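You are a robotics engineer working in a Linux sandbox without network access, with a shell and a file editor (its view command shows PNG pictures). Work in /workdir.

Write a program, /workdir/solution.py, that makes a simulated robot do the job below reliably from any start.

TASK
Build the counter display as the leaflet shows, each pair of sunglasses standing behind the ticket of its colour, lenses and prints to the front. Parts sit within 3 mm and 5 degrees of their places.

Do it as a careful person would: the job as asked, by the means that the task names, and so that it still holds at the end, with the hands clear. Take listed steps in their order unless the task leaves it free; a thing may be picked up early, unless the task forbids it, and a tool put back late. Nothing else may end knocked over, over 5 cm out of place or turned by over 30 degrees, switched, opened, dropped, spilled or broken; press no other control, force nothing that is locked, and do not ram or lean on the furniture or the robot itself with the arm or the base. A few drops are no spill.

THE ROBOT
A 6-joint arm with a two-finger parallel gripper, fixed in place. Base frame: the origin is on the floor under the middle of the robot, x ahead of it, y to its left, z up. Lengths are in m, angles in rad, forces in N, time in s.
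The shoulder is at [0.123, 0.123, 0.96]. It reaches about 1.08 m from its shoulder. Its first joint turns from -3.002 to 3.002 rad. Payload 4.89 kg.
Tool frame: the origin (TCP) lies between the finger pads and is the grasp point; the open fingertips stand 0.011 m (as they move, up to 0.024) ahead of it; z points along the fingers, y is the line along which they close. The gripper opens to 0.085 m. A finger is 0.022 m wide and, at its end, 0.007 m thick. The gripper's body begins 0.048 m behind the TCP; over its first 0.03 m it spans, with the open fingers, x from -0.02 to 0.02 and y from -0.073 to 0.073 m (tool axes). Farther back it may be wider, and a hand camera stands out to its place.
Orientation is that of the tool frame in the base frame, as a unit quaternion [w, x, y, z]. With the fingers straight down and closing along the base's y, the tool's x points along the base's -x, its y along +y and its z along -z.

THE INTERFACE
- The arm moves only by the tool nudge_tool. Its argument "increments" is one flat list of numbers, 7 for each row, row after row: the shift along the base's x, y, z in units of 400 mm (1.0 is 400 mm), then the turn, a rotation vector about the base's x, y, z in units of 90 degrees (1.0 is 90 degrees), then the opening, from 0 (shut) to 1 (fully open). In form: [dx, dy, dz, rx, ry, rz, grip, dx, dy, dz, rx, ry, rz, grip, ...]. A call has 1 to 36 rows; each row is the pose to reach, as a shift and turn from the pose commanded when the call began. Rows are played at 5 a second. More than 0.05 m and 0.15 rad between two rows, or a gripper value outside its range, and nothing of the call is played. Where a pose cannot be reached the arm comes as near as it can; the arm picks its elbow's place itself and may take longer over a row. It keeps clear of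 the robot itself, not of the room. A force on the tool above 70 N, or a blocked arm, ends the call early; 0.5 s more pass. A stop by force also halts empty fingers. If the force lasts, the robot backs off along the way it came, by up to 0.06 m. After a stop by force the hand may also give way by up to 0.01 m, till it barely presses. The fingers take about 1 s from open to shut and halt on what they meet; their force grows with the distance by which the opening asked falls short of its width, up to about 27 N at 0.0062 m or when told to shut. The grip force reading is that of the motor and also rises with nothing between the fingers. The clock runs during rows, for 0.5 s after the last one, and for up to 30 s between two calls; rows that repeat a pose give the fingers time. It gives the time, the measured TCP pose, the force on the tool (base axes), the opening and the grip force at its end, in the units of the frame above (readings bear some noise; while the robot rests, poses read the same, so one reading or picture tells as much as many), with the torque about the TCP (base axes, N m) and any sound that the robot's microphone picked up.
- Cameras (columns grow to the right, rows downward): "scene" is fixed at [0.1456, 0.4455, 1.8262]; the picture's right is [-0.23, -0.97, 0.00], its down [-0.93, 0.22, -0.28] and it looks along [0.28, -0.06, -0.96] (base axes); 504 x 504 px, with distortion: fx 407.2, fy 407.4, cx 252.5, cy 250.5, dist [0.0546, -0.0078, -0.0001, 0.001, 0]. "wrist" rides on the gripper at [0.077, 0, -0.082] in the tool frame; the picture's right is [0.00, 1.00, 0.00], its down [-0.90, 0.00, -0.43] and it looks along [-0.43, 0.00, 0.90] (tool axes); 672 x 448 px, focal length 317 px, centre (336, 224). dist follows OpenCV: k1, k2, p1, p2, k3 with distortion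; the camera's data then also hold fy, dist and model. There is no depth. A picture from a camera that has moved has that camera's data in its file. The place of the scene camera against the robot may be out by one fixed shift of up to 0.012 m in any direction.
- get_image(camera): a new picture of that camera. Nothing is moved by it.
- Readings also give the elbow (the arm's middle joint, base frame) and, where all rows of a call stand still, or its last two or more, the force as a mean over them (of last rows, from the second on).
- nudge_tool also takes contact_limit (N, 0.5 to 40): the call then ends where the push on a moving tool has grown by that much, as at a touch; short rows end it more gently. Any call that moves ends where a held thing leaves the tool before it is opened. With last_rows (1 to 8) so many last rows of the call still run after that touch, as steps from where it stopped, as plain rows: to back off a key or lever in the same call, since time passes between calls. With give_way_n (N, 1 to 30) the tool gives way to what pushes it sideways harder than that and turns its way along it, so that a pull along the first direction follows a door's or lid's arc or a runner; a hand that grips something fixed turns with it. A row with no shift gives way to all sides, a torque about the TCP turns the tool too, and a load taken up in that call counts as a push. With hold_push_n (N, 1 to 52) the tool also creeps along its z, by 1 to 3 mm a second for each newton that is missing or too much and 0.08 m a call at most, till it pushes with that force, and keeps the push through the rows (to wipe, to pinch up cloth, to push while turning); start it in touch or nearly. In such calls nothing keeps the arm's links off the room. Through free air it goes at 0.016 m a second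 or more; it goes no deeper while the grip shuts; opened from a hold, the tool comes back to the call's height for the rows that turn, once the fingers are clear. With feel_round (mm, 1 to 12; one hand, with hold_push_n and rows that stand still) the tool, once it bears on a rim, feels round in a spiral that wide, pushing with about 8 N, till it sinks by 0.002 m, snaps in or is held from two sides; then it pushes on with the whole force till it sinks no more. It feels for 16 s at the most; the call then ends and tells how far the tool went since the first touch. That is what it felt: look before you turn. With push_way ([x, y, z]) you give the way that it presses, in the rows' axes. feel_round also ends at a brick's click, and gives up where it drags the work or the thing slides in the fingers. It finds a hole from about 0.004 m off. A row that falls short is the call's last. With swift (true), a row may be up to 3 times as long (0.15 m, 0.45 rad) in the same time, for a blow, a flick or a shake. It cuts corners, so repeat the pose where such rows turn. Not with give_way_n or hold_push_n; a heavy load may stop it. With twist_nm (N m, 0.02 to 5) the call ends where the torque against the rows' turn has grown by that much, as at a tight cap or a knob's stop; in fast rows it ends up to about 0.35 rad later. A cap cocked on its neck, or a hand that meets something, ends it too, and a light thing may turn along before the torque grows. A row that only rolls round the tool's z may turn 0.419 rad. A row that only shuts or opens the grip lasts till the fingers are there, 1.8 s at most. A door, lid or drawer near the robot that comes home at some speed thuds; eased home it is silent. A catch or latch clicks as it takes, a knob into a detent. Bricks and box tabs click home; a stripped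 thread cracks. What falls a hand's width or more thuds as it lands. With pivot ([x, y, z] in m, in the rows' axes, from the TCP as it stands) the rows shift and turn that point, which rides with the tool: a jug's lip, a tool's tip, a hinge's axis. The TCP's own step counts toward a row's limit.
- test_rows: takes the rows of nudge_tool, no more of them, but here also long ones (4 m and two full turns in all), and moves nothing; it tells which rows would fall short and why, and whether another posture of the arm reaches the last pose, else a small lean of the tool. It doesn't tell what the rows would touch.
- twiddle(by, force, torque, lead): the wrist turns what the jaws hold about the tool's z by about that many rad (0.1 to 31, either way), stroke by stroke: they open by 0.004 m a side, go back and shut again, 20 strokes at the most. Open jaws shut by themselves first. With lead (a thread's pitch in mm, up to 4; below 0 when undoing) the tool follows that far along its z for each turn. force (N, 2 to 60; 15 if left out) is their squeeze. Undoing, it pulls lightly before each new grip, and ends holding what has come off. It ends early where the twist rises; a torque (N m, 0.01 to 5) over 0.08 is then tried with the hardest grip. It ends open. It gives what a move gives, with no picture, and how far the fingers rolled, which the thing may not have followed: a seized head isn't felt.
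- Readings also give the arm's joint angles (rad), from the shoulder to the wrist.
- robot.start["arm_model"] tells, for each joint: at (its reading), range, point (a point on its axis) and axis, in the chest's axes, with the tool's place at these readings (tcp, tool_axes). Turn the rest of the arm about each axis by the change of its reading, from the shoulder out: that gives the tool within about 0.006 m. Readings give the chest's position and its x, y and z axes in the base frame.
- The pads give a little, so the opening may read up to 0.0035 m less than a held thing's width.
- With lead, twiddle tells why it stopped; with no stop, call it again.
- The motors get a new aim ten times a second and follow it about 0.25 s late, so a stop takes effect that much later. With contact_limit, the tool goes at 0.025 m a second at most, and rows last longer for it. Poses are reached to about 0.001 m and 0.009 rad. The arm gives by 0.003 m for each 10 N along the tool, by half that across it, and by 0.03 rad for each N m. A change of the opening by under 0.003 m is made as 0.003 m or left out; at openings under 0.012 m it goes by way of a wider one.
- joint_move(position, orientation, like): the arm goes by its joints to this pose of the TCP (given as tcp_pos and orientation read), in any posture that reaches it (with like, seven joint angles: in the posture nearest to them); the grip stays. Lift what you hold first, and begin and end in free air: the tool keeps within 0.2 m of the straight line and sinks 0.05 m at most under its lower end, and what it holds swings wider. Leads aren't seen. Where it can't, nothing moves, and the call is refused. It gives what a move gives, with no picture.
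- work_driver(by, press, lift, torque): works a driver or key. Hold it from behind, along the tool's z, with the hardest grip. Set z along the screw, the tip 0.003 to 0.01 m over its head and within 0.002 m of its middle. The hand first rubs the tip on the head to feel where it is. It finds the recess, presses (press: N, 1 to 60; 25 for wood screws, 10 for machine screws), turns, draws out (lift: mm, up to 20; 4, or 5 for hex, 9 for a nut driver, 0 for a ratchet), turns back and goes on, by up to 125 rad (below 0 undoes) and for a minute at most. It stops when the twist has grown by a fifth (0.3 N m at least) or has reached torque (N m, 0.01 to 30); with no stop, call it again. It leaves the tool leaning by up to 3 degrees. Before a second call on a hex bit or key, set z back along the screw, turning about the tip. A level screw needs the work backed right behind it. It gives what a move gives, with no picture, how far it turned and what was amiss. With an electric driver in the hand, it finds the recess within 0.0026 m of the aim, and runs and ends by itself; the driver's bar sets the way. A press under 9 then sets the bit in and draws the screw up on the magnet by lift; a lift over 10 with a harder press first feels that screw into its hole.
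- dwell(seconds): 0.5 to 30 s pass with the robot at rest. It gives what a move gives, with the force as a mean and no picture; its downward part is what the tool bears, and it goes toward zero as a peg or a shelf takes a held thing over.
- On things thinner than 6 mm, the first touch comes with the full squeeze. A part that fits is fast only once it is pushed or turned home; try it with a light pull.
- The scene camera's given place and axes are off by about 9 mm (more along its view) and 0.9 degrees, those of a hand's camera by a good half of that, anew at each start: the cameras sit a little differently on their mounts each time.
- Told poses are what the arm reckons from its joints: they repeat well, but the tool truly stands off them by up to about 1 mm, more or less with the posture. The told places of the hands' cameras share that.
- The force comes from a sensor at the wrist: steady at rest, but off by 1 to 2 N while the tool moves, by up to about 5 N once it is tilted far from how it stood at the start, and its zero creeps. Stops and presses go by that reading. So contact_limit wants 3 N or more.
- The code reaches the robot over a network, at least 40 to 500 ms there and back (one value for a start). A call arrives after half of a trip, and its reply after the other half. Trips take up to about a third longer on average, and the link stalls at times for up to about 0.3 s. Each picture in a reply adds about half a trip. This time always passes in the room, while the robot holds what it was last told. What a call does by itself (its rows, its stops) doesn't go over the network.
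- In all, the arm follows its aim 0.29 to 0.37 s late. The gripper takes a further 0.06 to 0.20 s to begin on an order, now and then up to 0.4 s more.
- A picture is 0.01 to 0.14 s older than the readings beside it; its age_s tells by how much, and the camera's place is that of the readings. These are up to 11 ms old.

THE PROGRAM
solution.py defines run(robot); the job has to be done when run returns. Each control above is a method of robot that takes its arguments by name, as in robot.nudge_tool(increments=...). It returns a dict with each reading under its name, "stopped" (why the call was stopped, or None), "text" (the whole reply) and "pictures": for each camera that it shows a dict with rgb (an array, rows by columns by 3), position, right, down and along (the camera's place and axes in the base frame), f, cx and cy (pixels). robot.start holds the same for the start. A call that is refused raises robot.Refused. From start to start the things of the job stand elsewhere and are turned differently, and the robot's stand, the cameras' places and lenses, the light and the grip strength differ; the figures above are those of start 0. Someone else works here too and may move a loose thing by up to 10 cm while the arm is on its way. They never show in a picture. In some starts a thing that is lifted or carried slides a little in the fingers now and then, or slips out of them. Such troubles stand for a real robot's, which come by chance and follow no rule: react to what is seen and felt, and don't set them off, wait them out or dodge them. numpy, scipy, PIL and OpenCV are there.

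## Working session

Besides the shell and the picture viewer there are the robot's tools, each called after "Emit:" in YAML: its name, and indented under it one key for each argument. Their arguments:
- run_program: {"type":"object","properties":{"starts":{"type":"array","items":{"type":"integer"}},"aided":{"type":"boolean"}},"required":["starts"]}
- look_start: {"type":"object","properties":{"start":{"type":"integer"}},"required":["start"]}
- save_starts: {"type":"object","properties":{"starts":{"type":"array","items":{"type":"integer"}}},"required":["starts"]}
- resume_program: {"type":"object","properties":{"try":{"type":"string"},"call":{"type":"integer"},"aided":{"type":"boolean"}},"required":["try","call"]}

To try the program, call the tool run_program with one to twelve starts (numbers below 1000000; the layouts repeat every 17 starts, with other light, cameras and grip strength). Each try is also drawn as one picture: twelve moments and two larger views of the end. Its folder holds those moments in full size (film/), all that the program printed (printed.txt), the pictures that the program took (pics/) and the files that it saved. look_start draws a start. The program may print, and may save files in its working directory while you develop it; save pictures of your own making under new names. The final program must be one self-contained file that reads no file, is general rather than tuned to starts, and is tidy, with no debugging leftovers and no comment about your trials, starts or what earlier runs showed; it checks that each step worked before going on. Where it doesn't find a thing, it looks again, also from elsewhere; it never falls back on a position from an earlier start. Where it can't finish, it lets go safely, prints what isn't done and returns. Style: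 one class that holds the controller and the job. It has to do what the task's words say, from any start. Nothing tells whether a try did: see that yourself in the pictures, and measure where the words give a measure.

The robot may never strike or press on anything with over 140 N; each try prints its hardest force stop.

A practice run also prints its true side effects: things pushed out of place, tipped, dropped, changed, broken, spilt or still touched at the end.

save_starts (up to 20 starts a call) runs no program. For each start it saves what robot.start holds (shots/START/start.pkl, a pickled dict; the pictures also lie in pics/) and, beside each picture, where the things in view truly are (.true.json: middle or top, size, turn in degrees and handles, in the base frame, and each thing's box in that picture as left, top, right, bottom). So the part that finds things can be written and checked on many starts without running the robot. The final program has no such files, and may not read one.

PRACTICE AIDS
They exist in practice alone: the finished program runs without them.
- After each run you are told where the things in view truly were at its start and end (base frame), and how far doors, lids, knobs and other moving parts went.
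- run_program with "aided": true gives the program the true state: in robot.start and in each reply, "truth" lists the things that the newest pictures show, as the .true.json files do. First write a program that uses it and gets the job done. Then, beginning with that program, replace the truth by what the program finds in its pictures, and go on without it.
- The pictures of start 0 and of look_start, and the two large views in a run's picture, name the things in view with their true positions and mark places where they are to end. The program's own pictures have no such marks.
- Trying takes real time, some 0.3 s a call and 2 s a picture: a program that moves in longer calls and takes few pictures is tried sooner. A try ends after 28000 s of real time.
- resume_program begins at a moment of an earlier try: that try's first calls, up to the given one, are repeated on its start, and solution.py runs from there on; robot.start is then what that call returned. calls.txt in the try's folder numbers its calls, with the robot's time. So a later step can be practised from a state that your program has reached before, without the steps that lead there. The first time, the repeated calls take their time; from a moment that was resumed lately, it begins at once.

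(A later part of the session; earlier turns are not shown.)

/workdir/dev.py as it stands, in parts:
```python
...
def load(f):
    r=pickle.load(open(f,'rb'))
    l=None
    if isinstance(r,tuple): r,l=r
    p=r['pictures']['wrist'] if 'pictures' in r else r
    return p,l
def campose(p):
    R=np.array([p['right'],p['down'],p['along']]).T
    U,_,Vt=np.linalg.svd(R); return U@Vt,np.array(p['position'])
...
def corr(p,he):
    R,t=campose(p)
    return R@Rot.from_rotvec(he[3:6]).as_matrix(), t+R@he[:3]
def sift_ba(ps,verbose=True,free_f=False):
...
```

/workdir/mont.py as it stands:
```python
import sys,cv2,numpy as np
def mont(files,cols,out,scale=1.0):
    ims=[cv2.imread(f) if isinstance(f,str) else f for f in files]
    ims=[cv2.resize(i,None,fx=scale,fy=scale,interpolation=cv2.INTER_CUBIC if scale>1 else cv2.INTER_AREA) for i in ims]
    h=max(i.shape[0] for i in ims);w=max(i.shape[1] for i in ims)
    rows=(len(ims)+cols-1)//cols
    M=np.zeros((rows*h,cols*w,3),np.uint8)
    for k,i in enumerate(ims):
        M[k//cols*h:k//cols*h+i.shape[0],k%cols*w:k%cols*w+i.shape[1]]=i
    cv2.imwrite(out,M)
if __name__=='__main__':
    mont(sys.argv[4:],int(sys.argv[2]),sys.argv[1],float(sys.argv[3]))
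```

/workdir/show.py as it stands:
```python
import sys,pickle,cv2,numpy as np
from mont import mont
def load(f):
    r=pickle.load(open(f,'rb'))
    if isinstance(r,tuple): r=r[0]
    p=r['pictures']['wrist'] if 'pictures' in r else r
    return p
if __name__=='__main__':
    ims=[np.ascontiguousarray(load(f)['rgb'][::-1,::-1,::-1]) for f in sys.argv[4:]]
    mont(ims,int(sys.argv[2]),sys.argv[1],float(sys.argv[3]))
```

View /workdir/v/a.png

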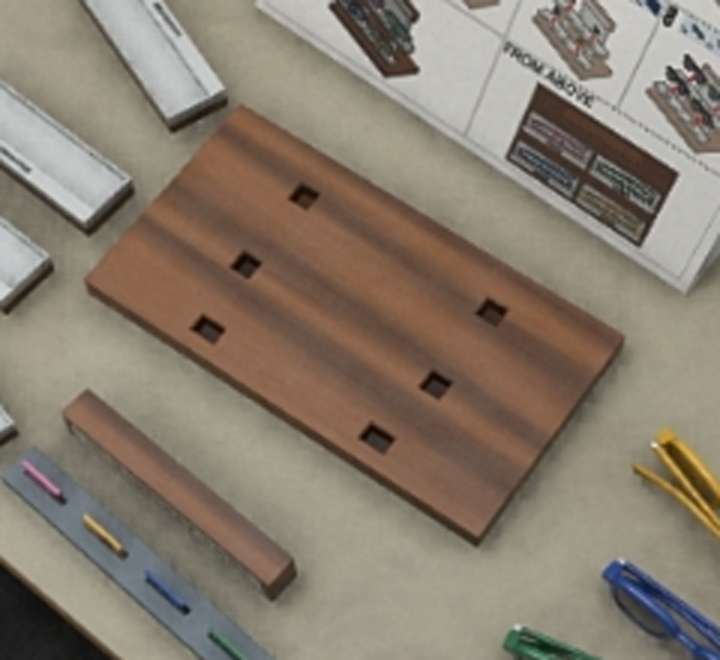

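```bash
cd /workdir; cat > explore.py <<'E'
import numpy as np, pickle, cv2, time
from scipy.spatial.transform import Rotation as Rot
def quatR(q): return Rot.from_quat([q[1],q[2],q[3],q[0]]).as_matrix()
def Rz(a): return Rot.from_euler('z',a).as_matrix()
def Ry(a): return Rot.from_euler('y',a).as_matrix()
def Rx(a): return Rot.from_euler('x',a).as_matrix()
DOWN=np.diag([-1.,1,-1])
class C:
    def __init__(s,robot):
        s.r=robot; s.last=robot.start; s.p=np.array(s.last['tcp_pos']); s.R=quatR(s.last['orientation']); s.g=1.0; s.n=0
    def frame(s,o,yaw):
        s.o=np.array([o[0],o[1],0.74]); s.T=Rz(yaw)
    def move(s,p,R,g=None,hold=1,**kw):
        g=s.g if g is None else g
        p=np.array(p,float)
        while True:
            d=p-s.p; rv=Rot.from_matrix(R@s.R.T).as_rotvec()
            n=max(1,int(np.ceil(max(np.linalg.norm(d)/0.045,np.linalg.norm(rv)/0.14))))
            m=min(n,32); rows=[]
            for i in list(range(1,m+1))+[m]*hold:
                rows+=list(d*i/n/0.4)+list(rv*i/n/(np.pi/2))+[g]
            s.last=s.r.nudge_tool(increments=[float(x) for x in rows],**kw)
            s.p=s.p+d*m/n; s.R=Rot.from_rotvec(rv*m/n).as_matrix()@s.R; s.g=g
            l=s.last
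            print(l['time_s'],(s.T.T@(np.array(l['tcp_pos'])-s.o)*1000).round(1),'err',((np.array(l['tcp_pos'])-s.p)*1000).round(1),l['ft_force'],l['torque'],l['finger_gap'],l['gripper_force'],l['stopped'],[k for k in l if k not in ('stopped', 'text', 'time_s', 'tcp_pos', 'orientation', 'ft_force', 'torque', 'finger_gap', 'gripper_force', 'joint angles', 'elbow', "joints allow a turn about the tool's z of", 'chest position', 'chest axes', 'truth', 'pictures')])
            if l['stopped']:
                print(l['text']); s.p=np.array(l['tcp_pos']); s.R=quatR(l['orientation'])
            if m==n or s.last['stopped']: break
    def ori(s,turn=0,pitch=0,roll=0):
        return s.T@Rz(np.pi/2+np.radians(turn))@Rx(np.radians(roll))@Ry(-np.radians(pitch))@DOWN
    def go(s,p,turn=0,pitch=0,roll=0,**kw):
        s.move(s.o+s.T@np.array(p),s.ori(turn,pitch,roll),**kw)
    def pic(s,name,cam='wrist'):
        r=s.r.get_image(camera=cam)
        pickle.dump((r,s.last),open(f'{name}.pkl','wb'))
    def aim(s,name,target,dist,turn=0,pitch=0,roll=0,up=8,via=None):
        R=s.ori(turn,pitch,roll); a=np.radians(25.5-up)
        p=s.o+s.T@np.array(target)-R@(np.array([0.077,0,-0.082])+dist*np.array([-np.sin(a),0,np.cos(a)]))
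        if via:
            z=0.74+via
            s.move([*s.p[:2],max(z,s.p[2])],s.R); s.move([*p[:2],max(z,p[2])],R)
        s.move(p,R,hold=3); s.pic(name)
E
cat > solution.py <<'E'
import sys; sys.path.insert(0,'/workdir')
from explore import *
def run(robot):
    c=C(robot); c.frame([0.66,0.542],np.radians(-48))
    c.move(c.p+[0,0,0.05],c.R)
    B=[0,0,0.022]
    c.aim('c0',B,0.3,0,0,up=0); c.aim('c1',B,0.3,0,25,up=0);c.aim('c2',B,0.3,0,-25,up=0)
    c.aim('c3',B,0.3,0,-10,30,up=0);c.aim('c4',B,0.3,0,-10,-30,up=0)
    c.aim('c5',B,0.32,90,0,up=0);c.aim('c6',B,0.32,-90,0,up=0)
    c.aim('h0',[0.085,-0.06,0.022],0.15,0,-20,via=0.2)
    c.aim('h1',[0.07,0.07,0.022],0.15,0,0)
    c.aim('hd0',[0.03,-0.15,0.03],0.17,0,20,via=0.2)
    c.aim('hd1',[0.03,-0.15,0.03],0.2,-90,-10,via=0.2)
    c.aim('hd2',[0.03,-0.15,0.03],0.2,-120,20,via=0.2)
    c.aim('t0',[0.064,-0.228,0.03],0.15,10,25,via=0.2)
    c.aim('t1',[0.064,-0.228,0.03],0.15,10,-20)
    c.aim('k0',[-0.286,-0.009,0.022],0.15,-7,-20,via=0.2)
    c.aim('k1',[-0.286,-0.009,0.022],0.16,-7,20)
    c.aim('k2',[-0.286,-0.009,0.022],0.17,83,0,via=0.2)
    c.aim('m0',[-0.44,-0.2,0.08],0.25,90,30,via=0.25)
    c.aim('m1',[-0.44,-0.2,0.11],0.2,0,0,via=0.25)
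    c.aim('m2',[-0.44,-0.2,0.08],0.28,-90,10,via=0.25)
    c.aim('u0',[0.458,0.02,0.16],0.16,6,0,via=0.3)
    c.aim('u1',[0.458,0.0,0.1],0.28,-84,25,via=0.3)
    c.aim('u2',[0.47,-0.08,0.1],0.16,-84,0,via=0.3)
    c.aim('u3',[0.48,-0.18,0.02],0.16,-84,-15,via=0.3)
    c.aim('s0',[0.295,-0.243,0.03],0.16,0,35,via=0.3)
    c.aim('s1',[0.295,-0.243,0.047],0.15,0,-18)
    c.aim('s2',[0.295,-0.243,0.047],0.17,0,-50)
    c.aim('s3',[0.295,-0.243,0.047],0.17,-90,0,via=0.2)
    c.aim('p0',[0.396,-0.128,0.04],0.16,-60,10,via=0.25)
E
```

```text
(no output)
```

Emit:
run_program:
  starts: [1]
  aided: true

```text
start 1: the program ran to its end; ended at 165 s after 93 calls; force stops 0; side effects: none; picture: runs/004_start1/film.png
truly, at the start (base frame, m): display base middle [0.66, 0.542, 0.751], turned -48.0 degrees; short post middle [0.916, 0.01, 0.763], turned -103.0 degrees; display cradle middle [0.293, 0.584, 0.751], turned 142.0 degrees; blue ticket middle [0.557, 0.323, 0.757], turned -38.0 degrees; blue sunglasses middle [0.861, 0.281, 0.764], turned -44.0 degrees; short post middle [0.83, 0.162, 0.763], turned -104.0 degrees; display cradle middle [0.348, 0.692, 0.751], turned -41.0 degrees; yellow ticket middle [0.51, 0.36, 0.757], turned -38.0 degrees; yellow sunglasses middle [0.944, 0.339, 0.764], turned -15.0 degrees; tall post middle [0.897, 0.12, 0.794], turned -42.0 degrees; display cradle middle [0.462, 0.748, 0.751], turned -55.0 degrees; pink ticket middle [0.463, 0.397, 0.757], turned -38.0 degrees; pink sunglasses middle [0.677, 0.16, 0.764], turned -47.0 degrees; tall post middle [0.93, 0.158, 0.794], turned -42.0 degrees; display cradle middle [0.477, 0.929, 0.751], turned -32.0 degrees; green ticket middle [0.604, 0.286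, 0.757], turned -38.0 degrees
truly, at the end (base frame, m): display base middle [0.66, 0.542, 0.751], turned -48.0 degrees; short post middle [0.916, 0.01, 0.763], turned -103.0 degrees; display cradle middle [0.293, 0.584, 0.751], turned 142.0 degrees; blue ticket middle [0.557, 0.323, 0.757], turned -38.0 degrees; blue sunglasses middle [0.861, 0.281, 0.764], turned -44.0 degrees; short post middle [0.83, 0.162, 0.763], turned -104.0 degrees; display cradle middle [0.348, 0.692, 0.751], turned -41.0 degrees; yellow ticket middle [0.51, 0.36, 0.757], turned -38.0 degrees; yellow sunglasses middle [0.944, 0.339, 0.764], turned -15.0 degrees; tall post middle [0.897, 0.12, 0.794], turned -42.0 degrees; display cradle middle [0.462, 0.748, 0.751], turned -55.0 degrees; pink ticket middle [0.463, 0.397, 0.757], turned -38.0 degrees; pink sunglasses middle [0.677, 0.16, 0.764], turned -47.0 degrees; tall post middle [0.93, 0.158, 0.794], turned -42.0 degrees; display cradle middle [0.477, 0.929, 0.751], turned -32.0 degrees; green ticket middle [0.604, 0.286, 0.757], turned -38.0 degrees
-62.5 -15.1  -8.5] [0.7, 0.1, 0.9] [-0.03, 0.09, 0.01] 0.0851 0.0 None ['out of reach, approached as far as the arm can']
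116.8 [423.7  -6.8 222.4] err [-62.2 -13.9  -8.2] [0.2, 0.1, 0.6] [-0.03, 0.04, 0.01] 0.0851 0.0 None ['mean force']
119.1 [423.9  -7.5 292. ] err [-62.6 -14.5  -8. ] [0.3, -0.9, 0.5] [0.1, 0.05, -0.01] 0.0851 0.0 None []
122.6 [342.8 -65.  291.9] err [-62.4 -14.5  -8.1] [1.7, -0.8, -0.5] [0.06, 0.17, -0.05] 0.0851 0.1 None []
124.3 [342.9 -65.  256.5] err [-62.4 -14.6  -8.2] [1.9, -0.7, -0.6] [0.05, 0.2, -0.07] 0.0851 0.1 None ['mean force']
126.0 [342.8 -64.7 291.5] err [-62.2 -14.4  -8.5] [1.4, -0.4, -0.4] [0.03, 0.14, -0.06] 0.0851 0.2 None []
127.9 [ 467.6 -133.2  291.5] err [-62.6 -14.5  -8.5] [1.0, 0.1, -0.1] [-0.01, 0.15, -0.02] 0.0851 0.1 None []
130.0 [ 467.9 -133.   162.4] err [-62.3 -14.6  -8.2] [0.8, -0.4, 0.3] [0.07, 0.12, -0.01] 0.0851 0.0 None ['mean force']
132.1 [ 467.9 -133.   292.2] err [-62.2 -14.6  -7.8] [1.1, -0.8, -0.4] [0.09, 0.16, -0.02] 0.0851 0.0 None []
133.8 [ 494.8 -231.3  291.3] err [-62.5 -14.5  -8.7] [0.4, 0.1, 0.0] [-0.01, 0.07, 0.0] 0.0851 0.0 None []
136.3 [ 495.5 -231.1   72.3] err [-61.9 -14.9  -8.4] [0.8, 0.5, 0.2] [-0.06, 0.1, 0.01] 0.0851 0.0 None ['mean force']
138.8 [ 495.1 -231.2  292. ] err [-62.2 -14.6  -8. ] [-0.2, 0.0, -0.1] [0.01, -0.02, 0.01] 0.0851 0.0 None []
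142.2 [ 263.5 -316.1  292. ] err [-62.9 -14.2  -8. ] [0.5, -0.2, 0.2] [-0.02, 0.05, 0.0] 0.0851 0.1 None []
144.7 [ 264.1 -315.8   96.6] err [-62.3 -14.5  -7.8] [0.0, 0.5, 0.9] [-0.12, 0.06, -0.07] 0.0851 0.0 None ['mean force']
148.0 [ 264.5 -249.8   86.7] err [-62.1 -14.8  -8.5] [0.1, 0.1, 0.1] [-0.01, 0.03, 0.01] 0.0851 0.0 None ['mean force']
150.7 [ 263.9 -220.8   70.4] err [-62.3 -14.2  -8.3] [1.1, -0.1, -0.8] [-0.02, 0.2, -0.04] 0.0851 0.0 None ['mean force']
152.8 [ 263.8 -220.5  192. ] err [-62.2 -14.   -8. ] [1.0, 0.0, -1.1] [-0.05, 0.22, -0.03] 0.0851 0.0 None []
156.5 [ 289.8 -298.9  192. ] err [-62.3 -14.3  -8. ] [0.2, 0.7, 0.0] [-0.09, 0.04, -0.02] 0.0851 0.1 None []
158.3 [ 289.9 -298.8  118.8] err [-62.2 -14.3  -8.3] [0.2, -0.1, 0.5] [0.02, 0.03, 0.0] 0.0851 0.1 None ['mean force']
160.5 [ 289.7 -299.1  241.8] err [-62.5 -14.3  -8.2] [1.1, 0.2, 0.3] [-0.03, 0.16, -0.04] 0.0851 0.1 None []
162.4 [ 379.3 -175.6  241.4] err [-62.  -14.5  -8.6] [0.7, 0.4, 0.3] [-0.07, 0.1, -0.04] 0.0851 0.0 None []
164.7 [ 379.5 -175.8  106.3] err [-62.  -14.7  -8.2] [1.2, -0.4, 0.0] [0.05, 0.17, -0.01] 0.0851 0.1 None ['mean force']
```

```bash
cd /workdir; d=runs/004_start1; head -60 $d/printed.txt | cut -c1-170 | awk 'NR%3==0'; python3 show.py v/a.png 3 1 $d/{h0,h1,hd0,hd1,hd2,t0,t1,k0,k1}.pkl; python3 show.py v/b.png 3 1 $d/{k2,m0,m1,m2,u0,u1,u2,u3,p0,s0,s1,s2}.pkl
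```

```text
8.3 [   0.2 -127.2  171.5] err [ 0.  -0.3  0.5] [-0.3, 0.2, 0.3] [-0.05, -0.04, -0.05] 0.0851 0.0 None ['mean force']
17.4 [-97.1 -46.1 183.7] err [-20.2 -18.7  -7.1] [1.6, -0.8, 0.0] [0.11, 0.21, -0.06] 0.0851 0.0 None ['mean force']
30.3 [-60.9 -27.4 221.4] err [-20.4 -18.3  -7.4] [0.6, -0.2, -0.3] [0.02, 0.09, -0.01] 0.0851 0.1 None ['mean force']
38.4 [70.2 73.9 76. ] err [-20.7 -18.9  -7.1] [0.2, 0.1, -0.2] [-0.02, 0.01, -0.01] 0.0851 0.1 None ['mean force']
44.7 [  30.3 -180.3  106.5] err [-20.  -18.5  -7.7] [0.1, 0.4, 0.6] [-0.09, 0.02, -0.05] 0.0851 0.1 None ['mean force']
51.9 [  65.4 -177.8  126.9] err [-20.7 -18.6  -7.3] [0.5, 0.4, 0.2] [-0.05, 0.07, 0.02] 0.0851 0.0 None ['mean force']
58.1 [  11.6 -166.9  130.9] err [-20.5 -18.5  -7.1] [2.1, -0.2, -0.8] [-0.02, 0.26, -0.12] 0.0851 0.0 None ['mean force']
66.6 [  63.5 -252.9   91.6] err [-20.8 -18.7  -7.2] [0.1, 0.3, 1.1] [-0.14, 0.06, -0.03] 0.0851 0.1 None ['mean force']
74.9 [-260.8    0.4  191.5] err [-17.8 -41.6  -8.5] [1.0, 0.2, 0.1] [-0.02, 0.13, -0.01] 0.0851 0.0 None ['out of reach, approached as far as the arm can']
82.0 [-266.2  -47.3  192.3] err [-17.7 -42.   -7.7] [-0.2, 0.1, -0.3] [-0.02, -0.04, -0.05] 0.0851 0.1 None []
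90.0 [-292.6  -47.5  242.4] err [-18.2 -42.   -7.6] [-0.4, -0.2, 0.3] [0.03, -0.05, -0.01] 0.0851 0.0 None []
95.5 [-344.1 -241.4  241.7] err [-17.9 -42.   -8.3] [-1.0, 0.9, -0.8] [-0.06, -0.05, 0.01] 0.0851 0.2 None []
102.4 [-420.9 -224.6  242. ] err [-18.1 -41.9  -8. ] [-0.2, -0.5, 0.0] [0.07, -0.04, -0.01] 0.0851 0.0 None []
109.5 [-460.3 -241.4  292.6] err [-18.1 -41.8  -7.4] [1.7, -0.3, -0.9] [0.02, 0.2, -0.05] 0.0851 0.0 None []
119.1 [423.9  -7.5 292. ] err [-62.6 -14.5  -8. ] [0.3, -0.9, 0.5] [0.1, 0.05, -0.01] 0.0851 0.0 None []
126.0 [342.8 -64.7 291.5] err [-62.2 -14.4  -8.5] [1.4, -0.4, -0.4] [0.03, 0.14, -0.06] 0.0851 0.2 None []
132.1 [ 467.9 -133.   292.2] err [-62.2 -14.6  -7.8] [1.1, -0.8, -0.4] [0.09, 0.16, -0.02] 0.0851 0.0 None []
138.8 [ 495.1 -231.2  292. ] err [-62.2 -14.6  -8. ] [-0.2, 0.0, -0.1] [0.01, -0.02, 0.01] 0.0851 0.0 None []
148.0 [ 264.5 -249.8   86.7] err [-62.1 -14.8  -8.5] [0.1, 0.1, 0.1] [-0.01, 0.03, 0.01] 0.0851 0.0 None ['mean force']
156.5 [ 289.8 -298.9  192. ] err [-62.3 -14.3  -8. ] [0.2, 0.7, 0.0] [-0.09, 0.04, -0.02] 0.0851 0.1 None []
```

View /workdir/v/a.png

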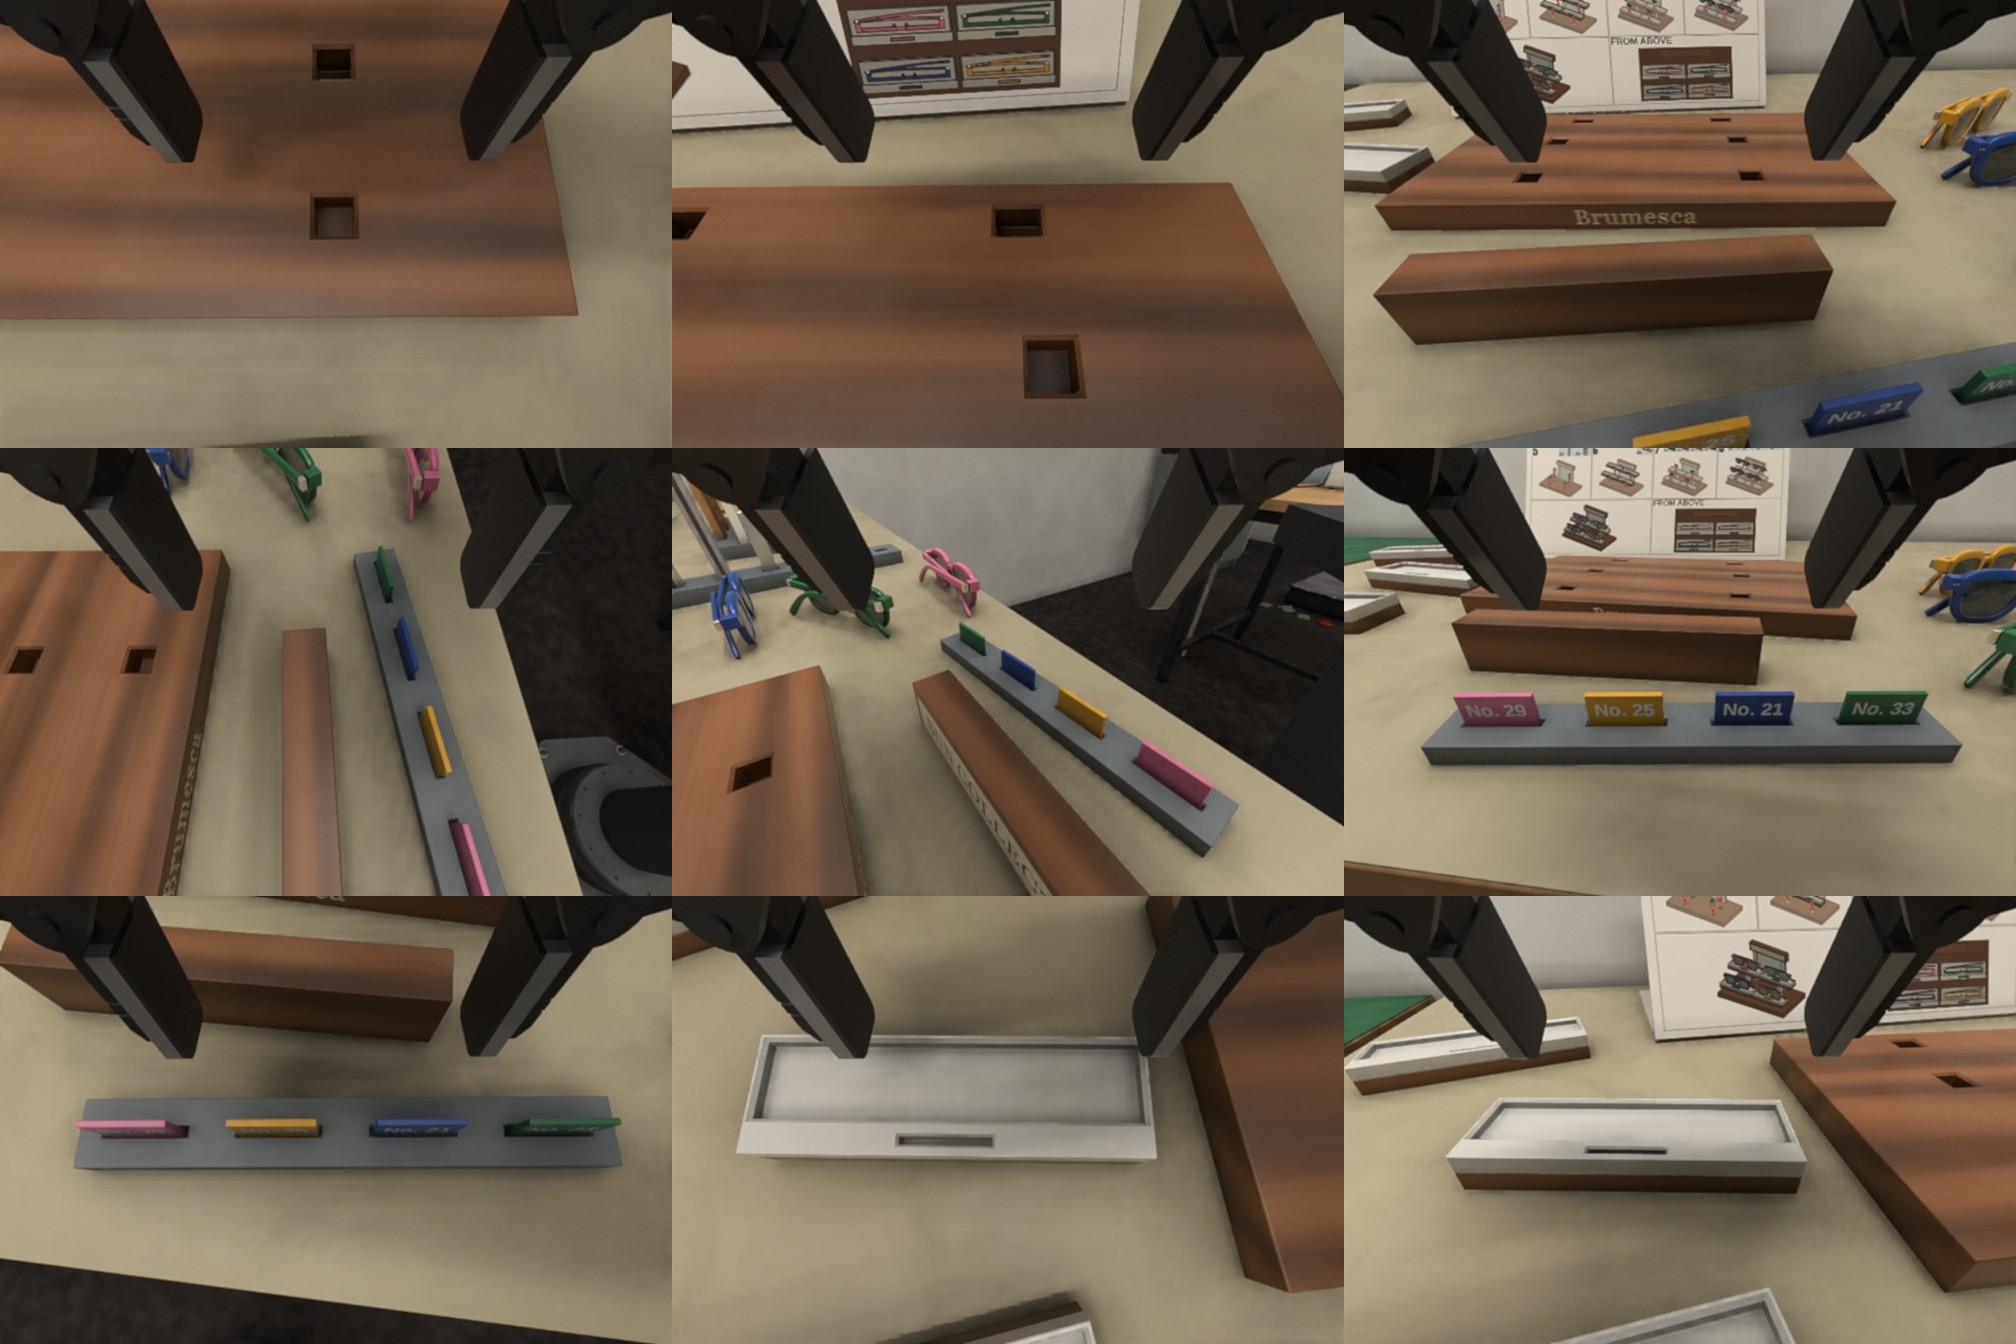

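View /workdir/v/b.png

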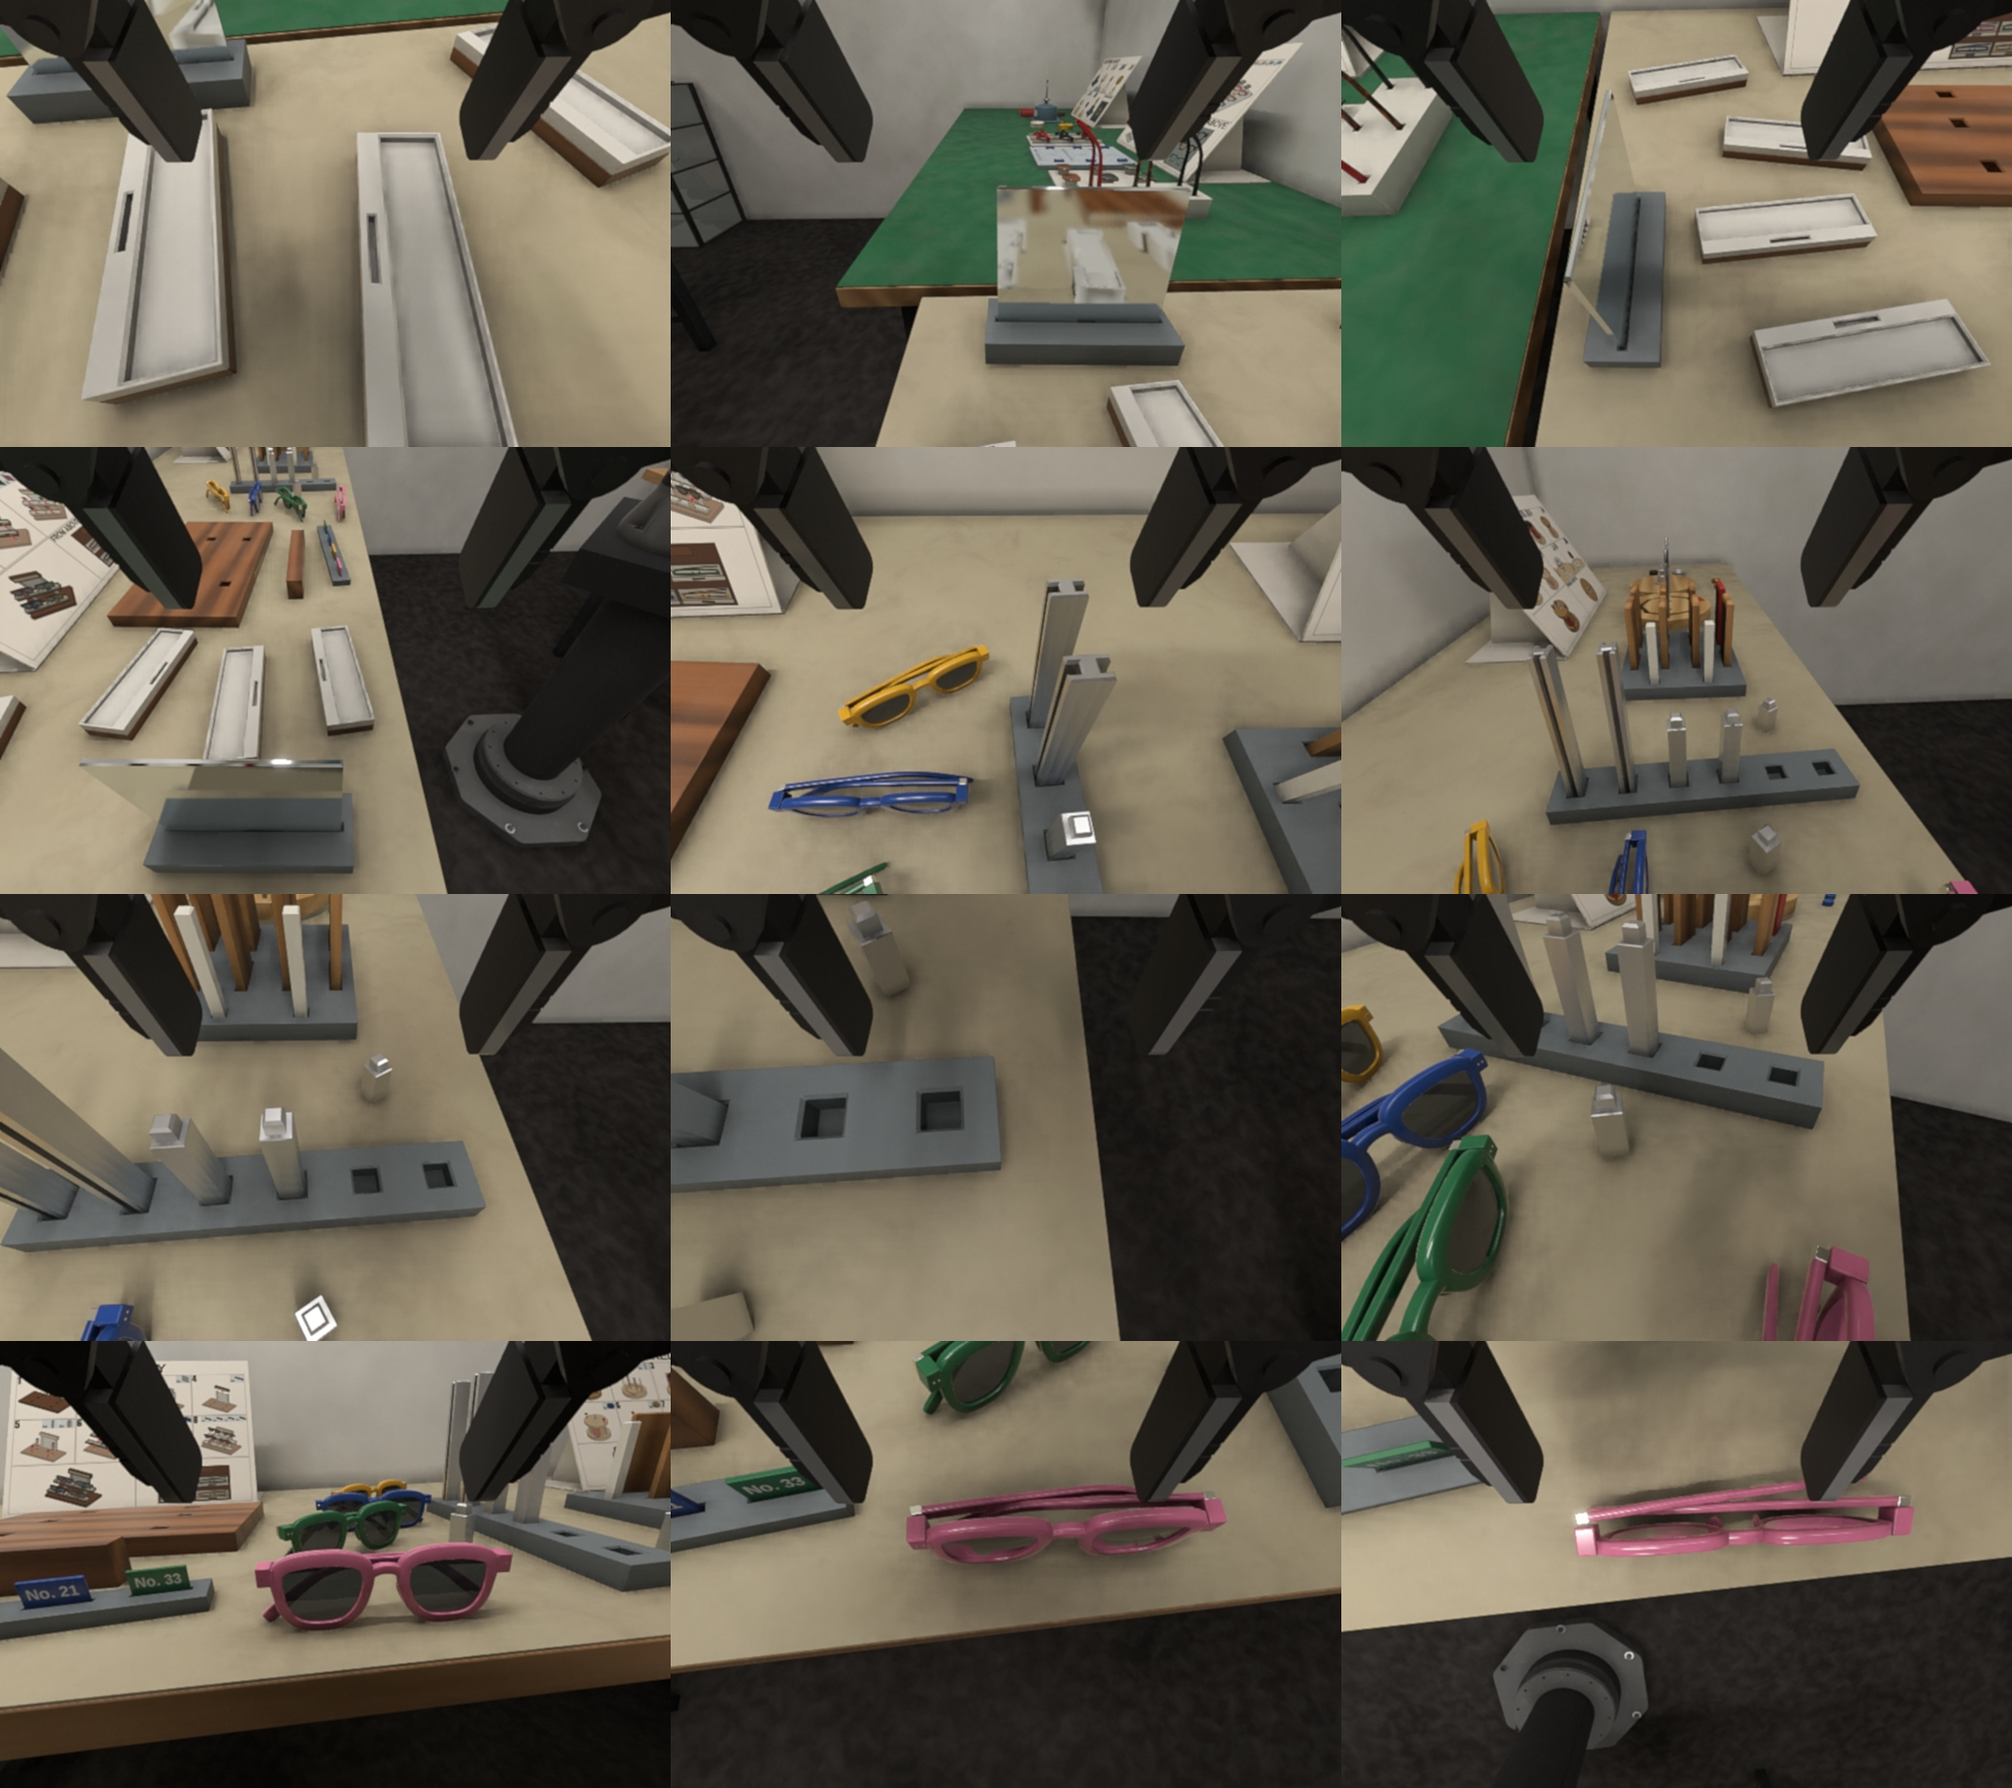

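```bash
cd /workdir; cat >> dev.py <<'E'
def proj(p,he,P):
    R,t=corr(p,he); c=(P-t)@R
    return c[...,:2]/c[...,2:]*p['f']+[335.5,223.5]
def Rz(a): return Rot.from_euler('z',a).as_matrix()
def ortho(p,he,o,ex,ey,xr,yr,s=5,grid=10):
    xs=np.arange(xr[0],xr[1],1/s);ys=np.arange(yr[1],yr[0],-1/s)
    X,Y=np.meshgrid(xs,ys)
    P=o+X[...,None]*ex/1000+Y[...,None]*ey/1000
    uv=proj(p,he,P).astype(np.float32)
    im=cv2.remap(np.ascontiguousarray(p['rgb'][...,::-1]),uv[...,0],uv[...,1],cv2.INTER_CUBIC)
    im=np.clip(im.astype(float)*200/max(np.percentile(im,99),1),0,255).astype(np.uint8)
    for x in range(int(np.ceil(xr[0]/grid))*grid,int(xr[1]),grid):
        u=int(round((x-xr[0])*s)); im[::6,u]=(0,255,255); cv2.putText(im,str(x),(u-8,12),0,0.4,(0,0,255))
    for y in range(int(np.floor(yr[1]/grid))*grid,int(yr[0]),-grid):
        v=int(round((yr[1]-y)*s)); im[v,::6]=(0,255,255); cv2.putText(im,str(y),(0,v+4),0,0.4,(0,0,255))
    return im
E
python3 -c "
from dev import *
fs=sorted(glob.glob('runs/004_start1/*.pkl'))
ps=[load(f) for f in fs]
he=sift_ba([p for p,l in ps]);np.save('he1.npy',he)
# variant: camera place derived from the told tcp
qs=[]
for p,l in ps:
    R,t=campose(p);Rt=R@Rot.from_euler('ZXY',[90,-25.5,0],degrees=True).as_matrix().T
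    q=dict(p);q['position']=np.array(l['tcp_pos'])+Rt@[0.077,0,-0.0817];qs.append(q)
sift_ba(qs)
"
```

```text
[-0.00217  0.00314  0.01399  0.00459  0.00649  0.00555] 9852 20.288577725496353
[-0.00182  0.00292  0.01456  0.00459  0.00629  0.00545] 9852 20.258206197550173
```

```bash
cd /workdir; python3 -c "
from dev import *
from mont import mont
he=np.load('he1.npy');T=Rz(np.radians(-48));o=np.array([0.66,0.542,0.74]);ex,ey,ez=T.T
L=lambda n:load(f'runs/004_start1/{n}.pkl')[0]
def O(n,z,xr,yr,s=5,grid=10): return ortho(L(n),he,o+ez*z/1000,ex,ey,xr,yr,s,grid)
mont([O('c0',22,(-185,185),(-105,105),4,20),np.hstack([O('h0',22,(65,105),(-80,-40),12,5),O('h1',22,(65,105),(-10,30),12,5),O('h1',22,(55,95),(58,98),12,5)])],1,'v/a.png')
"
```

```text
(no output)
```

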